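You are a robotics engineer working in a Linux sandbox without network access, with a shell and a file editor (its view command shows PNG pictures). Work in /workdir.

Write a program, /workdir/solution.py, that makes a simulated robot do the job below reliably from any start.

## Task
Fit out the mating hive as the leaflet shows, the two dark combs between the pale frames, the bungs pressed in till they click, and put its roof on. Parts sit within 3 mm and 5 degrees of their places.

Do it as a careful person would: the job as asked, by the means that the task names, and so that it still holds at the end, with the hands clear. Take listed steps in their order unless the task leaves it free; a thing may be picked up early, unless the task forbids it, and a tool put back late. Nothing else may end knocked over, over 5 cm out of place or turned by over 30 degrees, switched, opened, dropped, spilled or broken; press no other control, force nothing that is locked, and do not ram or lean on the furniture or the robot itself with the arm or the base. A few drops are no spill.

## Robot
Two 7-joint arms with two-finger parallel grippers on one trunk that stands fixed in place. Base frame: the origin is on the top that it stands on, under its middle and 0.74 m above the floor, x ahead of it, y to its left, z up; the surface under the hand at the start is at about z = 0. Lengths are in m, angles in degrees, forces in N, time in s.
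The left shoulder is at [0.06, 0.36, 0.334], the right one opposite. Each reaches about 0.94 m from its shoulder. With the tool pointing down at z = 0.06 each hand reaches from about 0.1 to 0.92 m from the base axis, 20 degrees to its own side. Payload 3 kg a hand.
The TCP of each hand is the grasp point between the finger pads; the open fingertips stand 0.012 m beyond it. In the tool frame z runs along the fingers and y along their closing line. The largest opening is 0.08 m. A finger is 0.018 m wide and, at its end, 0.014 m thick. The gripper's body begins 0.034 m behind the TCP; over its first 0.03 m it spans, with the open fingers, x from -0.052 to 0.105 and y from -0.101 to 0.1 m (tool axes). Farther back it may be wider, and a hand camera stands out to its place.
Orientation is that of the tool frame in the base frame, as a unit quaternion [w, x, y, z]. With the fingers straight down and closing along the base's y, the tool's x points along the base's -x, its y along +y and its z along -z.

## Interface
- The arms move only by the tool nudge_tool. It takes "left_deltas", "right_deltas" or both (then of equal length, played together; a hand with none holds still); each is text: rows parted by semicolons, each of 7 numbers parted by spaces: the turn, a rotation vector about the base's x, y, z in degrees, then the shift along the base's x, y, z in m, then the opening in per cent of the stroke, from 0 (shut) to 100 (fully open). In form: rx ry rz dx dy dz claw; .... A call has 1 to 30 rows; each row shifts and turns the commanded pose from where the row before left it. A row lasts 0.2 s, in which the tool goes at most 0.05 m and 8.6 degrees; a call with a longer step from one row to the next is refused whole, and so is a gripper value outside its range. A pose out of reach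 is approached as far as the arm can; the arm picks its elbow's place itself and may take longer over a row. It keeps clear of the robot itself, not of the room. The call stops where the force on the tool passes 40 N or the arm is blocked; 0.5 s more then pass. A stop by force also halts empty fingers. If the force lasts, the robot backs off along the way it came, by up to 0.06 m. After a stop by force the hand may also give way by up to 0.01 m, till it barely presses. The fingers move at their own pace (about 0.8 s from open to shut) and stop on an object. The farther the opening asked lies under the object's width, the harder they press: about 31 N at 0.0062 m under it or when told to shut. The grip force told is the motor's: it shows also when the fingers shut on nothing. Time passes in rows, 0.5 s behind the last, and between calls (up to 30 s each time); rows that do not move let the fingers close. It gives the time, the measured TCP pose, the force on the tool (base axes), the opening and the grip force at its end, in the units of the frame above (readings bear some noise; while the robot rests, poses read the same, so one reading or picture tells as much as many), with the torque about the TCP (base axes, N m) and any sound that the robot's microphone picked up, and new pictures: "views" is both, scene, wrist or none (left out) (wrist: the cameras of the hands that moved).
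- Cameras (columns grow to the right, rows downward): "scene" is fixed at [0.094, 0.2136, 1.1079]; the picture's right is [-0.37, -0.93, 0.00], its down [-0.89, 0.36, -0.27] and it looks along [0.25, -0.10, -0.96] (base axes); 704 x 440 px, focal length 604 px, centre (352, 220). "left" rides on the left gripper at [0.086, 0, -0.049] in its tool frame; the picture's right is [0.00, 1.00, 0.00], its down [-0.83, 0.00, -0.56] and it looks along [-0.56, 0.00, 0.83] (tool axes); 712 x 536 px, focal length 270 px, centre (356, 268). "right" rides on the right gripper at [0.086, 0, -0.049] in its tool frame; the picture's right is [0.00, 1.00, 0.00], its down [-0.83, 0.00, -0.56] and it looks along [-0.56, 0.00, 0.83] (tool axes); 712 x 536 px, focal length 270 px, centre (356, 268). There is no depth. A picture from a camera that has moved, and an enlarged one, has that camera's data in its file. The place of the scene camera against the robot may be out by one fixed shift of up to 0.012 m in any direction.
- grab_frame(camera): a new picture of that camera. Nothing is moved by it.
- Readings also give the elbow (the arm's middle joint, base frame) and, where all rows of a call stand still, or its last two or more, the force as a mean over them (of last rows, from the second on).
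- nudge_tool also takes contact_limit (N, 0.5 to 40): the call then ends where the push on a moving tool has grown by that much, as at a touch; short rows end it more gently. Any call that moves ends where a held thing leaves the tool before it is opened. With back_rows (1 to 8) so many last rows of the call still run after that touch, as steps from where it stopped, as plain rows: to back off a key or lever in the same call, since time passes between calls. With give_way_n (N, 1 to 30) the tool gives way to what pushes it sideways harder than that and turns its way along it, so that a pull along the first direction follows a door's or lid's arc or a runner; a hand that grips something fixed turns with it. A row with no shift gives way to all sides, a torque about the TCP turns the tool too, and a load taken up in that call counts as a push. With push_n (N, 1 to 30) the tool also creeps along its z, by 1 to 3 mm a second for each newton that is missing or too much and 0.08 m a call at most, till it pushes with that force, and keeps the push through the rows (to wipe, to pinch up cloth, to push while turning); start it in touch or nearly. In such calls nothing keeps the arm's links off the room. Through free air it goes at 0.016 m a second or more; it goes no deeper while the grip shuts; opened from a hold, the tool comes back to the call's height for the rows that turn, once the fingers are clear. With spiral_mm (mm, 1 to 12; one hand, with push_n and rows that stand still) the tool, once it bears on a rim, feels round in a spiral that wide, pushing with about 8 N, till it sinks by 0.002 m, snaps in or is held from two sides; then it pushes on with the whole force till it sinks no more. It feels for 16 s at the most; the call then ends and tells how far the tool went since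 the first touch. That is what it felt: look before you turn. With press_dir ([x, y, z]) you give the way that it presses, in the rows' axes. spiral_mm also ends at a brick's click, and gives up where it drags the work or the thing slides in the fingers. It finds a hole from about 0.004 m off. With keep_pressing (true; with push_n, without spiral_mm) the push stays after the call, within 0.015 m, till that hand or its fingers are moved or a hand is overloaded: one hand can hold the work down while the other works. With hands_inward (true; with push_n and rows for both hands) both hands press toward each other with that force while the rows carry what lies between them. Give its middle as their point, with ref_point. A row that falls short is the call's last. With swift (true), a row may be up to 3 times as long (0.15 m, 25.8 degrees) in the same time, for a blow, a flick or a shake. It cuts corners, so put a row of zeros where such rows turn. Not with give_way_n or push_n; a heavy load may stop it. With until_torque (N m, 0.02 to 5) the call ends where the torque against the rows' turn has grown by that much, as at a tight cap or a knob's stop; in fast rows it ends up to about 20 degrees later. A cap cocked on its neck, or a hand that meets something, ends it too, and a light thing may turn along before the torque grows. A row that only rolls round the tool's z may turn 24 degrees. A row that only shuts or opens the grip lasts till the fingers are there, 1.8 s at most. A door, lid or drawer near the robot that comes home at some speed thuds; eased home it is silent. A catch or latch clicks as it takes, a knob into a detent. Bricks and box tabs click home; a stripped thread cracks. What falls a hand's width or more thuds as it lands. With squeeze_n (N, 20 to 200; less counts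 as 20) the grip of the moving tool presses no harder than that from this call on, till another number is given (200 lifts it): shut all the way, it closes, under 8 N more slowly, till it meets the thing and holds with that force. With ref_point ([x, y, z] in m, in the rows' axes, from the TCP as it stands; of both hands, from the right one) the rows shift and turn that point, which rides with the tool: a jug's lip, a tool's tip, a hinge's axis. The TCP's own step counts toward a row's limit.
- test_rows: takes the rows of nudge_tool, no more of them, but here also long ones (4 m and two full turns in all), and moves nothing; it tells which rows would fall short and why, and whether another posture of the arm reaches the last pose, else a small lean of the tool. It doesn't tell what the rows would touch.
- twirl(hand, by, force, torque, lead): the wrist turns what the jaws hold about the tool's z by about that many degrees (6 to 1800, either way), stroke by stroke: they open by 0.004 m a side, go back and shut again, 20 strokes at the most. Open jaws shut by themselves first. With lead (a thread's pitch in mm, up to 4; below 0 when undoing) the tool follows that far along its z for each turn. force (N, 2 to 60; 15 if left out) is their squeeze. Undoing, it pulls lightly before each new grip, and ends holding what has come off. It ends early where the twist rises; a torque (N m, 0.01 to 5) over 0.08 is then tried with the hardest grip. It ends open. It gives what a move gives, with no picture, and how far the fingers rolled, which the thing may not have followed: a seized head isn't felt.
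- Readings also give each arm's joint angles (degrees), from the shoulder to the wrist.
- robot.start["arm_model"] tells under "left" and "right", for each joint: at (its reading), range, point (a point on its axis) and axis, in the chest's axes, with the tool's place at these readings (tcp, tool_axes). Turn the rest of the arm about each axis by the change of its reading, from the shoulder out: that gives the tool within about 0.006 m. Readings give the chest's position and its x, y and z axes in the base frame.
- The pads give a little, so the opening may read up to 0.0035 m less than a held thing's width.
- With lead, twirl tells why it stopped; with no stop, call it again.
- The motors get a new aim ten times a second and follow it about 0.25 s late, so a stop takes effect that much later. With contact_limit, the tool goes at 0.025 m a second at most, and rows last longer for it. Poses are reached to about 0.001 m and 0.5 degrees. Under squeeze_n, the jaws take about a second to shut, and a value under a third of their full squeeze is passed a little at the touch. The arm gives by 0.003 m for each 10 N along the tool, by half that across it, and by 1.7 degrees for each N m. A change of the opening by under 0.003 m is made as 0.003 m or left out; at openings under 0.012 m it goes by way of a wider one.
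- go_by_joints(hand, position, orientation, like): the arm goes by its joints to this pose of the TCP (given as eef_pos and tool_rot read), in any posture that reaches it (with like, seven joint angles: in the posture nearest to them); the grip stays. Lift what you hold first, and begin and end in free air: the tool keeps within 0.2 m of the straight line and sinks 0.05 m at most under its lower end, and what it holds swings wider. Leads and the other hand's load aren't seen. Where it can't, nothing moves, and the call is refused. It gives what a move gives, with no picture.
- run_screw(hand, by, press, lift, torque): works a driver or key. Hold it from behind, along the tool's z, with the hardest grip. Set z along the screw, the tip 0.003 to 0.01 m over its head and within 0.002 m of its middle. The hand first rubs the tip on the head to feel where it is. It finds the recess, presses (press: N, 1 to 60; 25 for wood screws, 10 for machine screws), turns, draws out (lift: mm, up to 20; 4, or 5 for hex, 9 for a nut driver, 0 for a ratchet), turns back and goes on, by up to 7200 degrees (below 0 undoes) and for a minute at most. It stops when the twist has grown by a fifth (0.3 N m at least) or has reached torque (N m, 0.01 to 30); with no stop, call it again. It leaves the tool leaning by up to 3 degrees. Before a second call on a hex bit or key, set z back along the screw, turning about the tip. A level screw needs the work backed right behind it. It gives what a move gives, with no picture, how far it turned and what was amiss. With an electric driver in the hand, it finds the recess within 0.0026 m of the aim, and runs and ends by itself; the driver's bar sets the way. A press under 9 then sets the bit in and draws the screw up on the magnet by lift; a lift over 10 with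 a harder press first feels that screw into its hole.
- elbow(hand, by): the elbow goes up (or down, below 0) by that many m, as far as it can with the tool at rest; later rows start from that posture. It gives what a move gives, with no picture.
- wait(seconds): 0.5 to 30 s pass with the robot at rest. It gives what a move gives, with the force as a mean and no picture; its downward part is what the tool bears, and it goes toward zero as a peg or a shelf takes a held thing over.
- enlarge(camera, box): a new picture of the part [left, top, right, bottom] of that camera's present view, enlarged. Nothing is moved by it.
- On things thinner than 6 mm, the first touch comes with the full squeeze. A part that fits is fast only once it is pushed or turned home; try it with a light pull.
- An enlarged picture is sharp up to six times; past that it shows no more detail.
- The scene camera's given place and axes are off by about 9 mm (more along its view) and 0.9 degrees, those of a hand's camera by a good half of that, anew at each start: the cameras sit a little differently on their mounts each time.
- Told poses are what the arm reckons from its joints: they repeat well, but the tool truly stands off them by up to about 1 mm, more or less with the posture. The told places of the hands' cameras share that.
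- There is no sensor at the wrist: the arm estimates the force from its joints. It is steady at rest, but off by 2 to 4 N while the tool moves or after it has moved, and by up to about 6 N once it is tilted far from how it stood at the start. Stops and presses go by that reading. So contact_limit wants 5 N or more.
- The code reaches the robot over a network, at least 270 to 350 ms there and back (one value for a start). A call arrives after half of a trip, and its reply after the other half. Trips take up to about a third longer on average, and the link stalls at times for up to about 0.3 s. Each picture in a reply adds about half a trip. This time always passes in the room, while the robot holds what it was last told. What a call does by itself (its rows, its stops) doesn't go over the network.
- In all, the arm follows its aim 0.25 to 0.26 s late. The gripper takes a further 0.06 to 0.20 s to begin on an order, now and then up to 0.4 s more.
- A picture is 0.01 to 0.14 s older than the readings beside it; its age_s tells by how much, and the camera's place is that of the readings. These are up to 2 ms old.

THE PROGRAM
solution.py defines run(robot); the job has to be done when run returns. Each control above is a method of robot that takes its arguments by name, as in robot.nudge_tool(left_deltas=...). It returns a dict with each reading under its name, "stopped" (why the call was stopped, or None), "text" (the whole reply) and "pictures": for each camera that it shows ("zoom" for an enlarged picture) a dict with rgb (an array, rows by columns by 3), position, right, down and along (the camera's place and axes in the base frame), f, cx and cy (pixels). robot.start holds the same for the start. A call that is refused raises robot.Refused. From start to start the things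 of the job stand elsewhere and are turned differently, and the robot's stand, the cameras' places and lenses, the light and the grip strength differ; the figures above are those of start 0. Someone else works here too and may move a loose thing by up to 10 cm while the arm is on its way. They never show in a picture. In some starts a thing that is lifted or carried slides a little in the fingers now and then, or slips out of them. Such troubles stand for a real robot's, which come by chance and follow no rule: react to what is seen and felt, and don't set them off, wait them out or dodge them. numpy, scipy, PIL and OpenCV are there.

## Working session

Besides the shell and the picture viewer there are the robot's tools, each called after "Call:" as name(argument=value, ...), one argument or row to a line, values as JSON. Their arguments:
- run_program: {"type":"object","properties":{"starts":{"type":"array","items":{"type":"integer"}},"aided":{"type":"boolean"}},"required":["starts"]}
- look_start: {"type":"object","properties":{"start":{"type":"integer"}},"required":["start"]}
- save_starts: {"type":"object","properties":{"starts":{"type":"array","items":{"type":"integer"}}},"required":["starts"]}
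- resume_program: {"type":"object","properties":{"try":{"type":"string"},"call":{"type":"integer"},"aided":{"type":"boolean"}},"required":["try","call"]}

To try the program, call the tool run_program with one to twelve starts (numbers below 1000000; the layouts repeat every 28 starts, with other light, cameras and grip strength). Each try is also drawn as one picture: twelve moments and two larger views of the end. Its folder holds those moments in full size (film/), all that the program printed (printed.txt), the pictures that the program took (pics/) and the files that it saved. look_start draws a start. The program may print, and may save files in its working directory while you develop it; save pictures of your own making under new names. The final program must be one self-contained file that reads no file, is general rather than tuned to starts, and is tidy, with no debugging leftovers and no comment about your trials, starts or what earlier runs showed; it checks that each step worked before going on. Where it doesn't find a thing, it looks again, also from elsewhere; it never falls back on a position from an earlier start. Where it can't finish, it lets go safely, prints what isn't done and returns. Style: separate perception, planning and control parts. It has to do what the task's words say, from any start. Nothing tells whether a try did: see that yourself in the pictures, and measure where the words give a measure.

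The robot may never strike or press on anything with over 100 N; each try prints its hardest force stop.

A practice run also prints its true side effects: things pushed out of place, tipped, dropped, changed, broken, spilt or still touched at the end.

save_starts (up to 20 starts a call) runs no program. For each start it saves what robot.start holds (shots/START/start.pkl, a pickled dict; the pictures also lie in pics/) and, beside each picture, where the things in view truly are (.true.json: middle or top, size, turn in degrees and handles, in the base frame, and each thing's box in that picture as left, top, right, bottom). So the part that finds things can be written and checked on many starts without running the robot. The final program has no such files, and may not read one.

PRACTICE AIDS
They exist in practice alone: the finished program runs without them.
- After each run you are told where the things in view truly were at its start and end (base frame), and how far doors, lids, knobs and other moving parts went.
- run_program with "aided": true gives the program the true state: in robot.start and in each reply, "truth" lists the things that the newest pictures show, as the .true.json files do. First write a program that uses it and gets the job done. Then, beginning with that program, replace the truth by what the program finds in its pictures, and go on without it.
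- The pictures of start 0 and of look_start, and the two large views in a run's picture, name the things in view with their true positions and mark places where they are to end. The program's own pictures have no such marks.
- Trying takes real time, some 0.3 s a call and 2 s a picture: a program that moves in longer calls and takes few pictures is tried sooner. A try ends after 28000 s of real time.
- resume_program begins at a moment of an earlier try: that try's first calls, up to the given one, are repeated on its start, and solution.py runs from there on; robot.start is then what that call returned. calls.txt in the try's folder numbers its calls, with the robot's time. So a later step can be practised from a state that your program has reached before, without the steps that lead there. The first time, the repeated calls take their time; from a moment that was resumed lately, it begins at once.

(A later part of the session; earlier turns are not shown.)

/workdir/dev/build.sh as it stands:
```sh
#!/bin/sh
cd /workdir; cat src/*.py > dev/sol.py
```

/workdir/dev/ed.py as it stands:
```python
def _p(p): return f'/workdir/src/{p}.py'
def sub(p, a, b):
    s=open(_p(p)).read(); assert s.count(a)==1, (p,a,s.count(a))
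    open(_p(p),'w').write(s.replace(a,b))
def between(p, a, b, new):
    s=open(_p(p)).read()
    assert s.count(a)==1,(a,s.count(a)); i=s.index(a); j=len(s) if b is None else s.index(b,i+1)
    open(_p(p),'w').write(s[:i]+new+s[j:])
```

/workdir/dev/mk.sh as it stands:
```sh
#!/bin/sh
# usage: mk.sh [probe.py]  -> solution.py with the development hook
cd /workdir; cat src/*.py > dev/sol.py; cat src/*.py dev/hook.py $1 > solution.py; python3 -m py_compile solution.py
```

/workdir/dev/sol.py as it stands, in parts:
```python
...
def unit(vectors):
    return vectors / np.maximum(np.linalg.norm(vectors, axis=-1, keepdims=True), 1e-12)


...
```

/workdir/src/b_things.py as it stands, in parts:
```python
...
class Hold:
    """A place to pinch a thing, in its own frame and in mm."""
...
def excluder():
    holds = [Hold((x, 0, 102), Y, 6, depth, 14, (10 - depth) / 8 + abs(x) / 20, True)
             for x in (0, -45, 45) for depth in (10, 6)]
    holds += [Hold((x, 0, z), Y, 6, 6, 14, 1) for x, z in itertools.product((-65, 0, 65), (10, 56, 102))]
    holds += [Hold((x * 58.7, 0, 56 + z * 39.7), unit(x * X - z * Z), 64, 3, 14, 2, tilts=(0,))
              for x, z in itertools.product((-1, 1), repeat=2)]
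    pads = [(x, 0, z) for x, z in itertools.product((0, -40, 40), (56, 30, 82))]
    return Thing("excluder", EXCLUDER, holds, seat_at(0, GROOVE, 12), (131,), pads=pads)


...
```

```bash
cd /workdir; cat src/d_detect.py; cat dev/inject.py; cat dev/hook.py
```

```text
class Search:
    """Looks for one shape in some views, by its colours first and then by its edges."""

    def __init__(self, shape, views, screens):
        self.shape, self.views, self.screens = shape, views, screens
        self.ranges = [view.cast(screens)[0] for view in views]

    def colour_scores(self, poses):
        """For each pose, how well the shape's colours are there and its main colour is not all round it."""
        rest, (around, one, two) = self.shape.resting(poses[0]), self.shape.surround
        kinds = np.r_[rest.materials, [""] * len(around)]
        materials = np.where(kinds == "", self.shape.material, kinds)
        rotations, places = poses[:, :3, :3], poses[:, None, :3, 3]
        world = np.vstack([rest.points, around]) @ rotations.transpose(0, 2, 1) + places
        sums, counts = np.zeros((2,) + world.shape[:2])
        for view, ranges in zip(self.views, self.ranges):
            eyes, pixels = (view.eye - places) @ rotations, view.project(world)
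            facing = (unit(eyes - rest.points) * rest.normals).sum(2) > 0.15
            outline = (((eyes - around) * one).sum(2) > 0) != (((eyes - around) * two).sum(2) > 0)
            likeness, lead = view.suits(pixels.transpose(1, 0, 2), materials).T, view.lead(world, pixels, ranges)
            explained = lead < np.where(kinds == "", 1.0, 0.02)
            weights = np.hstack([facing, outline]) * (lead > 0) * (1 - likeness * explained)
            sums += weights * np.abs(likeness - (kinds == ""))
            counts += weights
        means = {kind: (sums[:, kinds == kind].sum(1) + 1.5) / (counts[:, kinds == kind].sum(1) + 4.0)
                 for kind in set(kinds)}
        return means.pop("") * np.mean(list(means.values()), axis=0)

    def _seeds(self, rest, low, high, step):
        """Poses on a grid, wherever there is room and the views show the colour of the shape's middle."""
        mark = apply(rest.pose, rest.mark)
        spots = np.dstack(np.meshgrid(*(np.arange(a, b, step) for a, b in zip(low, high)), mark[2]))
        votes, voters = np.zeros((2,) + spots.shape[:2])
        for view, ranges in zip(self.views, self.ranges):
            pixels = view.project(spots)
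            seen = view.lead(spots, pixels, ranges) > 0.02
            votes += seen * cv2.dilate(sample(view.likeness(rest.mark_material), pixels) * seen, np.ones((3, 3))) / 255
            voters += seen
        spots = spots[votes > 0.5 * np.maximum(voters, 1)]
        spots = spots[~self.screens.hide(np.array([0, 0, 100.0]), spots * [1, 1, 0] + [0, 0, 0.03])]
        turns = [turn("z", yaw) @ shift(*-mark) @ rest.pose for yaw in range(0, 360 // self.shape.symmetry, 15)]
        poses = np.tile(turns, (len(spots), 1, 1))
        poses[:, :3, 3] += np.repeat(spots, len(turns), axis=0)
        return poses

    def _climb(self, pose, step):
        """The pose near a seed whose colours suit best, and its score."""
        random, middle = np.random.default_rng(0), apply(pose, self.shape.middle)
        for width in (1.0, 0.6, 0.3):
            twists = width * random.standard_normal((50, 3)) * (step, step, np.radians(7))
            twists[0] = 0
            moves = np.tile(np.eye(4), (len(twists), 1, 1))
            moves[:, :3, :3], moves[:, :2, 3] = about("z", twists[:, 2]), twists[:, :2]
            poses = shift(*middle) @ moves @ shift(*-middle) @ pose
            scores = self.colour_scores(poses)
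            pose = poses[scores.argmax()]
        return pose, scores.max()

    def _peaks(self, poses, scores, count):
        """The best of some poses that lie well apart from each other and not inside another thing."""
        ends = np.array(self.shape.extent) @ poses[:, :3, :3].transpose(0, 2, 1) + poses[:, None, :3, 3]
        radius = max(0.02, 0.15 * np.linalg.norm(np.ptp(self.shape.extent, axis=0)))
        left, peaks = np.array(scores), []
        while len(peaks) < count and left.max() > max(0.2, 0.6 * scores[peaks].max(initial=0)):
            index = left.argmax()
            free = self.shape.bulk.at(poses[index]).clearance(self.screens) > -15 * MM
            left[np.linalg.norm(ends - ends[index], axis=2).max(1) < (radius if free else radius / 2)] = 0
            peaks += [index] * int(free)
        return peaks

    def settle(self, pose, sigma):
        """Fit the edges from a pose and rate the result by edges and colours."""
        fit = fit_edges(self.shape, pose, self.views, self.screens, upright_frame(self.shape, pose), sigma)
        if self.screens.distance(apply(fit.pose, [self.shape.middle]))[0] > 0:
            fit.colour = self.colour_scores(fit.pose[None])[0]
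        return fit

    def best(self, low, high, sigma):
        """The best fit of the shape, lying as it can, with its middle in a rectangle of the table."""
        step = np.clip(np.median(np.ptp(self.shape.extent, axis=0)) / 12, 7 * MM, 20 * MM)
        leads, best = [], Fit(np.eye(4))
        for seeds in filter(len, (self._seeds(rest, low, high, step) for rest in self.shape.rests)):
            scores = np.concatenate([self.colour_scores(seeds[i:i + 1000]) for i in range(0, len(seeds), 1000)])
            leads += [self._climb(seeds[index], step) for index in self._peaks(seeds, scores, 8)]
        for index in self._peaks(*columns(leads), 6) if leads else ():
            pose, score = leads[index]
            for wider in (1, 2.5) if score > 0.7 * best.colour * best.sure else ():
                fit = self.settle(pose, np.array(sigma) * [wider, wider, 1, 1, 1, wider])
                best = max(best, fit, key=Fit.rank)
                if fit.support > 0.8 or best.support > 0.8:
                    break
        return best


class FreeSearch:
    """Looks for a shape that may lie in any way, where its colours show and the known things don't explain them."""

    FLIPS = Rotation.create_group("O").as_matrix()

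    def __init__(self, thing, views, scene):
        self.shape, self.views, self.screens = thing.shape, views, scene.screens([thing])
        self.random, self.solids = np.random.default_rng(0), scene.solids([thing])
        self.size = np.linalg.norm(np.ptp(self.shape.extent, axis=0))
        materials, self.kinds = np.unique(self.shape.skin.materials, return_inverse=True)
        (boxes, paints), self.ranges, self.gains = scene.paint([thing]), [], []
        for view in views:
            ranges, met = view.cast(Boxes.join([boxes, scene.leaflet.boxes]) if scene.leaflet.pose is not None else boxes)
            likeness = {name: cv2.blur(view.likeness(name), (3, 3))[::3, ::3] / 255 for name in {*materials, *paints}}
            explained = np.where((met < 0) | (met >= len(paints)), 1.0, 0.3)
            for name in set(paints):
                painted = np.isin(met, np.nonzero(np.array(paints) == name)).astype(np.uint8)
                explained = np.maximum(explained, cv2.dilate(painted, np.ones((3, 3))) * likeness[name])
            self.ranges.append(ranges)
            self.gains.append(np.dstack([likeness[name] - explained for name in materials]))

    def _tally(self, poses):
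        """For each pose, the share of the views that it fills, and how much better than before it explains that."""
        skin, rotations, places = self.shape.skin, poses[:, :3, :3], poses[:, None, :3, 3]
        world = skin.points @ rotations.transpose(0, 2, 1) + places
        filled, gained = 1e-9, -0.3 * len(self.views) * np.clip(-world[..., 2] / 0.01, 0, 1).sum(1)
        for view, ranges, gains in zip(self.views, self.ranges, self.gains):
            eyes, pixels = ((view.eye - places) @ rotations)[:, 0] - self.shape.middle, view.project(world)
            weights = np.maximum(unit(eyes) @ skin.normals.T, 0) * skin.exposed(unit(eyes))
            weights *= (view.lead(world, pixels, ranges) > -3 * MM) * 0.12 / np.maximum((eyes ** 2).sum(1), 0.08)[:, None]
            filled, gained = filled + weights.sum(1), gained + (weights * gains[(*view.cells(pixels), self.kinds)]).sum(1)
        return filled, gained

    def scores(self, poses):
        return self._tally(poses)[1]

    def _placed(self, rotations, points, pivots):
        """The poses that put pivots of the shape at points."""
        poses = np.tile(np.eye(4), (len(rotations), 1, 1))
        poses[:, :3, :3], poses[:, :3, 3] = rotations, points - (rotations @ pivots[..., None])[..., 0]
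        return poses

    def _seeds(self, low, high, count=5000):
        """Poses of any turn through the points at which most views show something new in the shape's colours."""
        spots = np.stack(np.meshgrid(*(np.arange(a, b, 0.009) for a, b in zip((*low, 0.005), (*high, 0.2)))), axis=-1)
        spots, votes, voters = spots.reshape(-1, 3), 0.0, 1.0
        for view, ranges, gains in zip(self.views, self.ranges, self.gains):
            pixels = view.project(spots)
            seen = view.lead(spots, pixels, ranges) > 0
            votes, voters = votes + seen * gains.max(2)[view.cells(pixels)], voters + seen
        spots = spots[np.argsort(-votes / voters)[:int(10 + 0.3 * (self.size / 0.009) ** 2)]]
        pivots = (self.random.choice(self.shape.skin.points, count) + self.shape.middle) / 2
        rotations = Rotation.from_quat(self.random.standard_normal((count, 4))).as_matrix()
        return self._placed(rotations, self.random.choice(spots, count), pivots)

    def _best_of(self, poses, count):
        scores = np.concatenate([self.scores(poses[i:i + 1000]) for i in range(0, len(poses), 1000)])
        return poses[np.argsort(-scores)[:count]]

    def _climb(self, poses, widths, brood=24):
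        """Each pose moved on by random steps, of so many degrees and as far at its ends, that raise its score."""
        for width in np.radians(widths):
            steps = width * self.random.standard_normal((2, len(poses), brood, 3)) * (np.arange(brood) > 0)[:, None]
            turns, shifts = (steps * self.random.uniform(0.2, 1, (2, len(poses), brood, 1))).reshape(2, -1, 3)
            parents = np.repeat(poses, brood, axis=0)
            middles = parents[:, :3] @ np.r_[self.shape.middle, 1] + shifts * (0.25 * self.size + 0.005)
            young = self._placed(Rotation.from_rotvec(turns).as_matrix() @ parents[:, :3, :3], middles, self.shape.middle)
            poses = young[self.scores(young).reshape(-1, brood).argmax(1) + brood * np.arange(len(poses))]
        return poses

    def settle(self, pose, sigma):
        fit = fit_edges(self.shape, pose, self.views, self.screens, upright_frame(self.shape, pose), sigma)
        filled, gained = self._tally(fit.pose[None])
        fit.colour = gained[0] / filled[0]
        return fit

    def best(self, low, high, seats, sigma):
        """The best fit of the shape over a rectangle of the table or in one of its seats, or None."""
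        poses = self._climb(self._best_of(self._seeds(low, high), 50), (30, 25, 20, 15))
        poses = self._climb(self._best_of(poses, 12), (20, 15, 10, 7, 5))
        flipped = [self._placed(pose[:3, :3] @ self.FLIPS, apply(pose, self.shape.middle), self.shape.middle)
                   for pose in self._best_of(poses, 2)]
        poses = self._climb(self._best_of(np.vstack([poses, *flipped]), 24), (15, 10, 7, 5, 4, 3, 2))
        poses = self._best_of(poses, 12)
        scores = self.scores(poses)
        fits = [self.settle(pose, sigma) for pose in poses[scores >= min(0.6 * scores[0], scores[0])]]
        fits += [self.settle(pose, sigma) for pose in self.shape.half_turns(max(fits, key=lambda f: f.detail).pose)]
        fits = [fit for fit in fits if fit.support > 0.68 and fit.colour > 0.12
                and self.solids.distance(apply(fit.pose, self.shape.skin.points)).min() > -5 * MM]
        fits += [fit for fit in (self.settle(seat, sigma) for seat in seats) if fit.support > 0.8]
        return max((fit for fit in fits if fit.count >= 40), key=lambda fit: fit.detail, default=None)


class Watch:
    """Keeps the scene in step with what the pictures show."""

    # How far a pose may be off, in mm along and degrees about x, y and z.
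    LYING = (3, 3, 1, 0.3, 0.3, 2)
    STANDING = (3, 3, 3, 1.5, 1.5, 2)
    STEADY = (1.5, 1.5, 1, 0.15, 0.15, 0.3)
    NUDGED = (6, 6, 1, 0.15, 0.15, 3)
    HELD = ((2, 0.5, 2, 0.6, 3, 0.6), (8, 0.7, 8, 1, 12, 1), (14, 1.5, 14, 3, 16, 3))
    LOOSE = ((4, 4, 4, 3, 3, 3), (8, 8, 8, 8, 8, 8))

    def __init__(self, scene):
        self.scene = scene

    def _search(self, thing, views):
        riders = self.scene.fitted if thing is self.scene.hive else []
        return Search(thing.shape, views, self.scene.screens([thing, *riders]))

    def first_sight_of_hive(self, views):
        """Find the hive before the cameras are aligned, when each view has to stand alone."""
        fits = [self._search(self.scene.hive, [view]).best((0.15, -0.6), (0.7, 0.6), (6, 6, 3, 0.5, 0.5, 3))
                for view in views]
        best = max(fits, key=lambda fit: fit.quality)
        if best.clear and best.quality > 0.2:
            self.scene.hive.pose, self.scene.centre = best.pose, best.pose[:3, 3] * [1, 1, 0]

    def find(self, thing, views, near=None):
        """Search for a thing all over the table, or near a point. Its pose is None if it isn't seen."""
        scene = self.scene
        low, high = scene.work_area() if near is None else (near[:2] - 0.22, near[:2] + 0.22)
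        fit = self._search(thing, views).best(low, high, self.LYING)
        pose = fit.pose if fit.sure else None
        if thing.lost_at is not None and thing in scene.parts and len(views) > 1:
            seats = [scene.hive.pose @ twin.seat for twin in scene.twins(thing)]
            fallen = FreeSearch(thing, views, scene).best(low, high, seats, self.LOOSE[0])
            if fallen and (pose is None or fit.detail < 0.85 * fallen.detail):
                pose = fallen.pose
        scene.set_pose(thing, pose)

    def _settle(self, search, thing):
        lying = thing.shape.is_at_rest(thing.pose) and thing.pose[2, 3] < 5 * MM
        return search.settle(thing.pose, self.LYING if lying else self.STANDING)

    def follow(self, thing, view):
        """Measure a thing anew, searching round its place if it may have left. Returns whether it is seen."""
        search, middle = self._search(thing, [view]), thing.middle[:2]
        fit = self._settle(search, thing)
        if fit.support < 0.92 and not thing.shape.is_at_rest(thing.pose):
            rivals = [search.settle(pose, self.STANDING) for pose in thing.shape.half_turns(fit.pose)]
            fit = max([fit] + [rival for rival in rivals if rival.support > fit.support + 0.07], key=lambda f: f.detail)
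        seen = fit.sharp or fit.sure or fit.support > 0.7 and fit.count >= 60
        if not fit.sharp:
            rival = search.best(middle - 0.14, middle + 0.14, self.LYING)
            if rival.sure and (not seen or rival.support > fit.support + 0.1):
                fit, seen = rival, True
        self.scene.set_pose(thing, fit.pose if seen else None)
        return seen

    def notice_changes(self, views, skip=()):
        """Search anew for the things that are in plain view but not at their places. Returns those."""
        gone = []
        for thing in self.scene.known([*skip, *self.scene.fitted]):
            fit = self._settle(self._search(thing, views), thing)
            if fit.count > 0.15 * len(thing.shape.edges[0]) and fit.support < 0.45 and fit.colour < 0.45:
                gone.append(thing)
        for thing in gone:
            thing.lose()
        for thing in gone:
            self.find(thing, views, thing.lost_at)
        return gone

    def steady_pose(self, thing, view, screens):
        """The pose of a thing that should stand still as this view shows it, or as known if it is hidden; or None."""
        screens, frame = Boxes.join([screens, self.scene.screens([thing])]), upright_frame(thing.shape, thing.pose)
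        fit = fit_edges(thing.shape, thing.pose, [view], screens, frame, self.STEADY)
        if fit.count < 20:
            return thing.pose
        if fit.support < 0.75:
            nudged = fit_edges(thing.shape, thing.pose, [view], screens, frame, self.NUDGED)
            fit = nudged if nudged.sharp and nudged.count >= 60 else fit
        if thing is self.scene.hive and fit.sharp and fit.count >= 100 and not close(fit.pose, thing.pose, 3 * MM, 1):
            self.scene.set_pose(thing, fit.pose)
        return fit.pose if fit.clear else None

    def free_pose(self, shape, guesses, view, frame, sigmas, skip=()):
        """The pose of a thing in a hand or in the hive, tried from some guesses with growing freedom, or None."""
        best, screens = Fit(guesses[0]), self.scene.screens(skip)
        for sigma in sigmas:
            fit = max((fit_edges(shape, guess, [view], screens, frame, sigma) for guess in guesses),
                      key=lambda fit: fit.support)
            best = fit if fit.support > best.support + 0.08 else best
            if best.support > 0.8:
                break
        return best.pose if best.clear else None



# ---- practice only: lets chosen parts fall once while they are carried, and goes on past parts that fail
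_DROP = {}
def _arm_drops(robot, names):
    rng = np.random.default_rng(int(robot.start["pictures"]["left"]["rgb"].sum()) % 99991 if "left" in robot.start.get("pictures", {}) else 1)
    for n in names: _DROP[n] = rng.uniform(0.04, 0.16) if rng.random() < 0.5 else rng.uniform(0.16, 0.45)
    if "gate" in _DROP and rng.random() < 0.4: _DROP["gate"] += 0.4
    LOG("DROPS", {k: round(v, 2) for k, v in _DROP.items()})
_play, _go = Hand.play, Hand.go
def _drop(hand):
    thing = hand.load; del _DROP[thing.name]
    LOG("INJECT drop", thing.name)
    hand.load = None
    hand.opening = min(hand.grasp.hold.width * MM + 5 * MM, 0.08); _play(hand, [hand.aim] * 4)
    hand.opening = 0.0; _play(hand, [hand.aim])
    hand.load = thing
    if hand.holds_on: LOG("INJECT still held")
    hand.check_load()
def _play2(self, poses, **k):
    name = self.load.name if self.load else None
    if name in _DROP and not k:
        d = np.cumsum(np.linalg.norm(np.diff([p[:3, 3] for p in [self.aim] + poses], axis=0), axis=1))
        if d[-1] > _DROP[name]:
            i = int(np.searchsorted(d, _DROP[name])) + 1
            _play(self, poses[:i]); _drop(self)
            return _play(self, poses[i:])
        _DROP[name] -= d[-1]
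    return _play(self, poses, **k)
def _go2(self, posture, tool=None):
    name = self.load.name if self.load else None
    if name in _DROP:
        d = gap(self.tool, self.arm.tool(posture))[0]
        if d > _DROP[name]:
            _go(self, self.joints + (posture - self.joints) * max(_DROP[name] / d, 0.1)); _drop(self)
        else: _DROP[name] -= d
    return _go(self, posture, tool)
Hand.play, Hand.go = _play2, _go2
_step = Job.do_step
def _lenient(self, part):
    try: _step(self, part)
    except Trouble as e:
        print("FAILED", e, "at", None if part.pose is None else _show(part.pose))
        self.stand_clear()
        if part.shape is CROWN: self.scene.parts[:] = [p for p in self.scene.parts if p.shape is not BUNG]
        if part.pose is None: self.scene.things.remove(part)
Job.do_step = _lenient
def run(robot):
    job = Job(robot)
    _arm_drops(robot, [p.name for p in job.scene.parts])
    job.run()


# ---- development hook
import pickle as _pickle, time as _time
from PIL import Image as _Image
np.set_printoptions(precision=2, suppress=True, linewidth=200)
_LOG = open("log.txt", "w")
_COUNT = [0]
def LOG(*a):
    print(*a, file=_LOG, flush=True)
def _show(T):
    return f"{(T[:3,3]*1000).round(1)} {Rotation.from_matrix(T[:3,:3]).as_euler('xyz',degrees=True).round(2)}"
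def _true_pose(t):
    n,c,yaw=t['name'],np.array(t['centre']),t['yaw']
    if n=='mating hive': return shift(c[0],c[1],0)@turn('z',yaw+90)@shift(.0175,0,0)
    if n=='entrance gate': return shift(*c)@turn('z',yaw+90)@turn('y',-t['tilt'])@shift(0.01,0,-.05)
    if n=='leaflet': return shift(c[0],c[1],0)@turn('z',yaw+90)@shift(-.0965,0,0)@turn('y',33)
    return shift(c[0],c[1],t['foot_top_z'][0])@turn('z',yaw+90)
_NAMES={'mating hive':['hive'],'frame rack':['rack'],'leaflet':['leaflet'],'entrance gate':['gate'],'queen excluder':['excluder'],'syrup feeder':['feeder'],'comb frame':['first comb','second comb'],'foundation frame':['first pale frame','second pale frame'],'crown board':['crown board'],'cork bung':['first bung','second bung'],'hive roof':['roof']}
def _use_truth(sc,tr):
    by={t.name:t for t in sc.things}; used={}
    for t in sorted(tr,key=lambda t:t['centre'][1]):
        k=used.get(t['name'],0); used[t['name']]=k+1
        if k<len(_NAMES[t['name']]): by[_NAMES[t['name']][k]].pose=_true_pose(t)
_call = Link.call
def _logged(self, control, **k):
    _COUNT[0] += 1
    try:
        r = _call(self, control, **k)
    except Trouble as e:
        LOG(f"#{_COUNT[0]} REFUSED", e); raise
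    h = k.get("hand") or k.get("camera") or ("left" if "left_deltas" in k else "right")
    if control in ("grab_frame", "enlarge"):
        LOG(f"#{_COUNT[0]} t={r['t']} {control} {h}")
    else:
        n = k.get(h + "_deltas", "").count(";") + 1
        extra = {a: b for a, b in k.items() if a not in ("hand", "position", "orientation", "like", "views", "left_deltas", "right_deltas")}
        snd = [l for l in r["text"].split("\n") if any(w in l.lower() for w in ("heard", "click", "thud", "reach", "short", "spiral", "left the", "sank", "felt"))]
        if k.get("like") is not None and np.abs(np.array(r[h+'_joint angles']) - k['like']).max() > 4: snd.append(f"LIKE {np.array(k['like']).round()} GOT {np.array(r[h+'_joint angles']).round()}")
        LOG(f"#{_COUNT[0]} t={r['t']} {control[:5]} {h[0]} n={n} {extra or ''} p={np.array(r[h+'_eef_pos'])*1000} F={np.array(r[h+'_force'])} M={np.array(r[h+'_torque'])} w={r[h+'_grip_width']*1000:.1f} {(r['stopped'] or '').replace('the force on the tool changed by as much as was asked','TOUCH').split('; the commanded')[0]} {[l for l in snd if l != r['stopped']] or ''}")
    return r
Link.call = _logged
_View_init = View.__init__
def _saving(self, picture, camera, screens):
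    _View_init(self, picture, camera, screens)
    self.tag = _COUNT[0]
    r = {k: v for k, v in _LINK[0].reply.items() if k not in ("pictures",)}
    picture = {**picture, "rgb": cv2.imencode(".jpg", picture["rgb"], [cv2.IMWRITE_JPEG_QUALITY, 97, cv2.IMWRITE_JPEG_SAMPLING_FACTOR, cv2.IMWRITE_JPEG_SAMPLING_FACTOR_444])[1]}
    _pickle.dump(dict(P=picture, reply=r, offset=camera.offset.copy(), screens=(screens.centres, screens.axes, screens.halves),
                      poses={t.name: t.pose for t in _SCENE[0].things}), open(f"v{_COUNT[0]:03d}.pkl", "wb"))
View.__init__ = _saving
_LINK, _SCENE = [None], [None]
_Link_init, _Scene_init = Link.__init__, Scene.__init__
def _li(self, robot): _Link_init(self, robot); _LINK[0] = self
def _si(self): _Scene_init(self); _SCENE[0] = self
Link.__init__, Scene.__init__ = _li, _si
import functools as _ft, builtins as _bi
def print(*a, **k):
    if "file" not in k: LOG("PRINT", *a)
    _bi.print(*a, **k)
def _rel(A, B):
    d = inverse(A) @ B
    return f"d={(d[:3,3]*1000).round(2)} r={Rotation.from_matrix(d[:3,:3]).as_rotvec(degrees=True).round(2)}"
_SHAPES = {id(v): k for k, v in list(globals().items()) if isinstance(v, Shape)}
_fit_edges, _QUIET = fit_edges, [0]
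def fit_edges(shape, pose, views, screens, frame, sigma, search=True):
    f = _fit_edges(shape, pose, views, screens, frame, sigma, search)
    if not _QUIET[0]:
        LOG(f"    fit {_SHAPES[id(shape)]} s={sigma[0]} sup={f.support:.2f} n={f.count} {_rel(pose, f.pose)} -> {_show(f.pose)}")
        _pickle.dump((_SHAPES[id(shape)], pose, f.pose, frame, sigma, (screens.centres, screens.axes, screens.halves), views[-1].camera.offset), open(f"v{views[-1].tag:03d}.fits", "ab"))
    return f
def _quiet(owner, name, after=None):
    f = getattr(owner, name) if owner else globals()[name]
    def g(*a, **k):
        _QUIET[0] += 1; t0 = _time.process_time()
        try: r = f(*a, **k)
        finally: _QUIET[0] -= 1
        if after: after(r, _time.process_time() - t0, *a)
        return r
    setattr(owner, name, g) if owner else globals().__setitem__(name, g)
_quiet(None, "calibrate", lambda r, t, cam, *a: LOG("  calib", _show(r), cam.offset * 1000))
_quiet(Search, "best", lambda r, t, s, *a: LOG(f"  best {_SHAPES[id(s.shape)]} sup={r.support:.2f} col={r.colour:.2f} n={r.count} {_show(r.pose)} {t:.1f}s"))
_quiet(FreeSearch, "best", lambda r, t, s, *a: LOG(f"  free {_SHAPES[id(s.shape)]} " + (f"sup={r.support:.2f} col={r.colour:.2f} n={r.count} {_show(r.pose)} mid {apply(r.pose, s.shape.middle)*1000}" if r else "none") + f" {t:.1f}s"))
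_quiet(Watch, "notice_changes", lambda r, t, *a: r and LOG("  changes", [x.name for x in r]))
def _plan_log(r, t, *a):
    thing, p = r
    if isinstance(p, Slide): LOG(f"PLAN slide {thing.name} {p.hand.name} cost {p.cost:.1f} {_rel(thing.pose, p.motion @ thing.pose)} {t:.1f}s")
    else: LOG(f"PLAN {'fit' if p.final else 'relay'} {thing.name} {p.hand.name} cost {p.cost:.1f} tilt {np.degrees(np.arcsin(p.place.contact[2,0])):.0f} {'' if p.pick else 'FROM HAND'} {p.grasp.hold.point} w{p.grasp.hold.width} {'MEET' if p.meeting else ''} {t:.1f}s")
_quiet(Planner, "next_move", _plan_log)
_next_move = Planner.next_move
def _kept_move(self, part):
    sc = self.scene
    _pickle.dump(dict(poses={t.name: t.pose for t in sc.things}, centre=sc.centre, fitted=[t.name for t in sc.fitted], call=_COUNT[0], part=part.name, seats={t.name: t.seat for t in sc.parts},
                      reply={k: v for k, v in _LINK[0].reply.items() if k != 'pictures'}, held=[(h.load.name, h.load.holds.index(h.grasp.hold), h.grasp.tool) if h.load else None for h in self.hands],
                      hands=[(h.camera.offset, h.camera.table_colour, h.mount, h.aim, h.opening) for h in self.hands]), open(f"state_{_COUNT[0]:04d}.pkl", "wb"))
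    if part.pose is not None and not part.shape.is_at_rest(part.pose): LOG(f"LIES {part.name} #{_COUNT[0]} mid {(part.middle*1000).round()} up {part.pose[2,:3].round(2)}")
    return _next_move(self, part)
Planner.next_move = _kept_move
def _announce(name):
    f = getattr(Job, name)
    def g(*a, **k):
        LOG("STEP", name); return f(*a, **k)
    setattr(Job, name, g)
for _n in ("take", "hand_over", "insert", "press_home", "press_with_fingertips", "sits_right", "put_back", "stand_clear", "slide", "set_down", "preview_seat", "look_round"):
    if hasattr(Job, _n): _announce(_n)
_do_step = Job.do_step
def _saved_step(self, part):
    if part in self.scene.fitted: return
    _pickle.dump(dict(poses={t.name: t.pose for t in self.scene.things}, centre=self.scene.centre, fitted=[t.name for t in self.scene.fitted], call=_COUNT[0], reply={k: v for k, v in self.link.reply.items() if k != 'pictures'},
                      hands=[(h.camera.offset, h.camera.table_colour, h.mount, h.aim, h.opening) for h in self.hands]), open(f"state{len(self.scene.fitted):02d}.pkl", "wb"))
    LOG(f"==== {part.name} (after call {_COUNT[0]})")
    return _do_step(self, part)
Job.do_step = _saved_step
```

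```bash
cd /workdir; cat > /tmp/e1.py <<'EOF'
from ed import *
sub('b_things', """    holds += [Hold((x * 58.7, 0, 56 + z * 39.7), unit(x * X - z * Z), 64, 3, 14, 2, tilts=(0,))
              for x, z in itertools.product((-1, 1), repeat=2)]
""", "")
EOF
dev/py /tmp/e1.py; cd dev; sh build.sh; cd ..; sh dev/mk.sh; cat dev/py dev/st.py dev/fake.py | head -190; ls dev runs | head -150 | tr '\n' ' '
```

```text
#!/bin/sh
cd /workdir/dev; rm -f /tmp/m.jpg; OMP_NUM_THREADS=1 PYTHONPATH=.:$PYTHONPATH python3 "$@"
from data import *
def state(run,nn):
    st=pickle.load(open(f'/workdir/runs/{run}/state{nn}.pkl','rb')); sc=Scene(); by={t.name:t for t in sc.things}
    for n,p in st['poses'].items(): by[n].pose=p
    sc.centre,sc.fitted=st['centre'],[by[n] for n in st['fitted']]
    hands=[FakeHand(h) for h in HANDS]
    for h in hands: h.joints=np.array(st['reply'][h.name+'_joint angles'])
    return sc,hands,Planner(sc,hands)
# kinematic dry run of the whole job on the truth: finds route / planning troubles
from plan import *
import sol, io, contextlib
class FakeLink:
    def __init__(s): s.reply=dict(START); s.clicks=0
class KinHand(Hand):
    def __init__(s,link,name,rng):
        s.q=np.array(START[name+'_joint angles']); s.w=.08; s.rng=rng; s.link=link; s.name=name
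        s.arm=Arm(START['arm_model'][name],np.array(START['chest position'])); s.moves=0
        s.side=np.sign(s.arm.shoulder[1]); s.camera=Camera(); s.mount=inverse(toolpose(START,name))@camera_pose(START['pictures'][name])
        s.aim,s.opening=s.tool,.08; s.load=s.grasp=s.origin=s.stroke=None
    tool=property(lambda s:s.arm.tool(s.q)); joints=property(lambda s:s.q); width=property(lambda s:s.w); holds_on=property(lambda s:True)
    def go(s,posture,tool=None):
        s.q=posture if tool is None else s.arm.follow(posture[None],[tool]*3)[0,-1]; s.aim=s.tool; s.moves+=1
    def play(s,poses,**o):
        s.q=s.arm.follow(s.q[None],poses)[0,-1]; s.aim=poses[-1]; s.w=s.opening
        if (s.q<s.arm.limits[:,0]-1).any() or (s.q>s.arm.limits[:,1]+1).any(): print('LIMIT',s.name,s.q.round())
        if o.get('contact_limit')==5.0: s.q=s.arm.follow(s.q[None],[raised(s.aim,.006)])[0,-1]; s.aim=s.tool; return 'touch'
        if o.get('contact_limit')==24.0: s.link.clicks+=1
        if o.get('contact_limit')==6.0 and s.load:
            low=s.load.shape.boxes.at(s.load_pose).corners()[:,2].min()
            if low<-.002: s.q=s.arm.follow(s.q[None],[raised(s.aim,.003)])[0,-1]; s.aim=s.tool; return 'touch'
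    def grip(s,thing,grasp): Hand.grip(s,thing,grasp); s.w=grasp.hold.width*MM
    def look(s,other): return None
class FakeWatch:
    def follow(s,*a): return True
    def notice_changes(s,*a): return []
    def steady_pose(s,thing,*a): return thing.pose
    def free_pose(s,shape,pose,*a): return pose
    def find(s,*a): return False
def make_job(sc,seed=0):
    rng=np.random.default_rng(seed); j=Job.__new__(Job); j.link=FakeLink(); j.scene=sc; j.attempts=[]
    j.hands=[KinHand(j.link,h,rng) for h in HANDS]; j.planner=Planner(sc,j.hands); j.watch=FakeWatch(); j.survey=lambda:None
    for h in j.hands: h.go(j.planner.rest(h))
    return j
def one(a):
    s,seed=a; rng=np.random.default_rng(seed); sc=full_scene(s); sc.centre=sc.centre*[1,1,0]
    if s==16: sc.gate.pose=shift(.469,-.018,.012)@turn('z',-13+90)@turn('y',90)@shift(.01,0,-.05)
    if sc.leaflet.pose is None: sc.leaflet.pose=shift(*sc.centre)@shift(.313,0,0)@turn("y",33)
    for t in sc.things: t.pose=shift(*rng.normal(0,.0007,2))@t.pose@turn('z',rng.normal(0,.2))
    j=make_job(sc,seed); out=io.StringIO(); t0=time.time(); j.sits_right=lambda *a:True
    with contextlib.redirect_stdout(out): j.run()
    return f"{s} {time.time()-t0:.0f}s go={sum(h.moves for h in j.hands)} "+out.getvalue().replace('The hive is fitted out.','OK').replace('\n',' | ')[:600]
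if __name__=='__main__':
    from multiprocessing import Pool
    seed=int(sys.argv[1])
    for r in Pool(2).imap(one,[(s,seed) for s in list(map(int,sys.argv[2:])) or range(28)]): print(r,flush=True)
dev: a.jpg a.png b.jpg build.sh c2left.npy cal.py cal1.py cal2.py col.pkl col.py data.py det.py det2.py dv.py ed.py fake.py fcases.py fs.py gset.py gtest.py hook.py inject.py lg.sh lib0.py m0.jpg m1.jpg m2.jpg m2.py m3.py meas.py mem.py mk.sh mont.py notch.py ov.py plan.py pm.py py resume.sh room.py selfc.py sol.py st.py sum.sh sv.py t1.py t2.py tab.py top.py vf.py why.py  runs: 002_start1 004_start0 005_start2 006_start22 007_start2 008_start2 009_start2 010_start23 011_start23 012_start23 013_start1 013_start14 013_start5 013_start9 014_start0 014_start1 014_start11 014_start14 014_start16 014_start22 014_start24 014_start27 014_start5 014_start9 015_start9 016_start0 016_start1 016_start12 016_start14 016_start16 016_start23 016_start24 017_start3 018_start3 019_start28 019_start29 019_start33 019_start44 020_start56 020_start57 020_start59 020_start61 020_start70 020_start72 021_start100 021_start102 021_start106 021_start111 021_start87 021_start88 021_start92 021_start93 021_start94 021_start96 021_start97 021_start98 022_start96 023_start96 024_start96 025_start94 026_start117 026_start119 026_start120 026_start121 026_start122 026_start124 026_start126 026_start127 026_start134 026_start135 026_start136 026_start139 028_start174 028_start176 028_start177 028_start180 028_start182 028_start183 028_start184 028_start190 028_start191 028_start195 029_start184 030_start2 030_start23 
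```

```bash
cd /workdir; sed -i 's/def free_pose(s,shape,pose,\*a): return pose/def free_pose(s,shape,guesses,*a): return guesses[0]/' dev/fake.py; timeout 560 dev/py fake.py 5; cat dev/sum.sh; sh dev/sum.sh 028 | cut -c1-260 | head -70
```

```text
0 53s go=46 OK | 
1 47s go=39 OK | 
2 31s go=43 OK | 
3 43s go=44 OK | 
4 68s go=46 OK | 
5 63s go=51 OK | 
6 41s go=44 OK | 
7 49s go=43 OK | 
8 59s go=47 OK | 
9 73s go=48 OK | 
10 44s go=45 OK | 
11 40s go=45 OK | 
12 31s go=39 OK | 
13 42s go=46 OK | 
14 77s go=50 OK | 
15 42s go=44 OK | 
16 58s go=44 OK | 
17 29s go=42 OK | 
18 39s go=49 OK | 
19 54s go=44 OK | 
20 36s go=46 OK | 
21 32s go=45 OK | 
#!/bin/sh
# usage: sum.sh RUNNO -> odd events per start
cd /workdir; for d in runs/$1_start*; do python3 - $d <<'P'
import re,sys,numpy as np
d=sys.argv[1]; part=''; out=[]; n=''
for l in open(d+'/log.txt'):
    if l.startswith('===='): part=l.split('(')[0][5:].strip()
    if l.startswith('#'): n=l.split()[0]
    if l.startswith('PRINT') and 'fitted out' not in l: out.append(f"{n} {l[6:].strip()[:70]}")
    if '40 N' in l: out.append(f"{n} 40N in {part}")
    if 'thud' in l or 'REFUSED' in l: out.append(f"{n} {'thud' if 'thud' in l else 'refused'} {part}")
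    m=re.search(r'fit (\w+) s=(2|8) sup=([\d.]+) n=(\d+) d=\[(.*?)\] r=\[(.*?)\]',l)
    if m and float(m[3])>.75 and np.linalg.norm(np.array(m[5].split(),float))>4: out.append(f"{n} slid {m[1]} {np.array(m[5].split(),float).round()}")
    if l.startswith('STEP insert'): k=0
    if 'TOUCH' in l and "8.0}" in l:
        k+=1
        if k==2: out.append(f"{n} snag {part}")
print(d[-9:],' | '.join(out)[:700])
P
done
_start174 #47 gate: the gate slipped out of the right hand | #96 snag gate | #104 refused excluder | #144 slid FEEDER [-1.  3. -4.] | #314 snag first bung
_start176 #91 slid EXCLUDER [ 4. -0.  0.] | #99 snag excluder | #129 feeder: the right hand can't reach its aim | #133 refused feeder | #251 slid FOUNDATION [-3.  0. -6.]
_start177 #103 gate: the gate doesn't sit right | #103 gate: there is no way to take the gate to its seat | #166 refused first comb | #180 slid COMB [ 0.  1. -4.] | #184 slid COMB [-1. -0. -6.] | #208 slid COMB [ 1. -0. -5.] | #240 slid FOUNDATION [-1.  0. -4.
_start180 #64 refused excluder | #294 snag second bung
_start182 #113 thud feeder | #114 feeder: the feeder slipped out of the left hand | #130 feeder: the left hand missed the feeder | #137 feeder: the first bung is not where it was | #160 feeder: the feeder is not where it was | #176 feeder: the feeder is not wh
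_start183 #53 gate: the gate slipped out of the left hand | #62 gate: there is no way to take the gate to its seat | #66 refused gate | #75 gate: there is no way to take the gate to its seat | #79 refused gate | #88 gate: there is no way to take the gate to it
_start184 #118 snag excluder | #323 snag first bung | #353 snag second bung | #364 second bung: the second bung doesn't click | #368 thud second bung | #370 second bung: the second bung is not where it was | #382 second bung: the second bung is not where it wa
_start190 #81 refused excluder | #136 refused first comb
_start191 #89 thud excluder | #90 excluder: the excluder slipped out of the left hand | #99 excluder: there is no way to take the excluder to its seat | #107 excluder: there is no way to take the excluder to its seat | #115 excluder: there is no way to take th
_start195 #79 gate: the gate doesn't sit right | #79 gate: there is no way to take the gate to its seat | #88 gate: there is no way to take the gate to its seat | #119 gate: the gate is not where it was | #129 gate: there is no way to take the gate to its seat
```

```bash
cd /workdir; sh dev/mk.sh dev/inject.py; python3 -c "import ast;ast.parse(open('solution.py').read())"
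```

```text
(no output)
```

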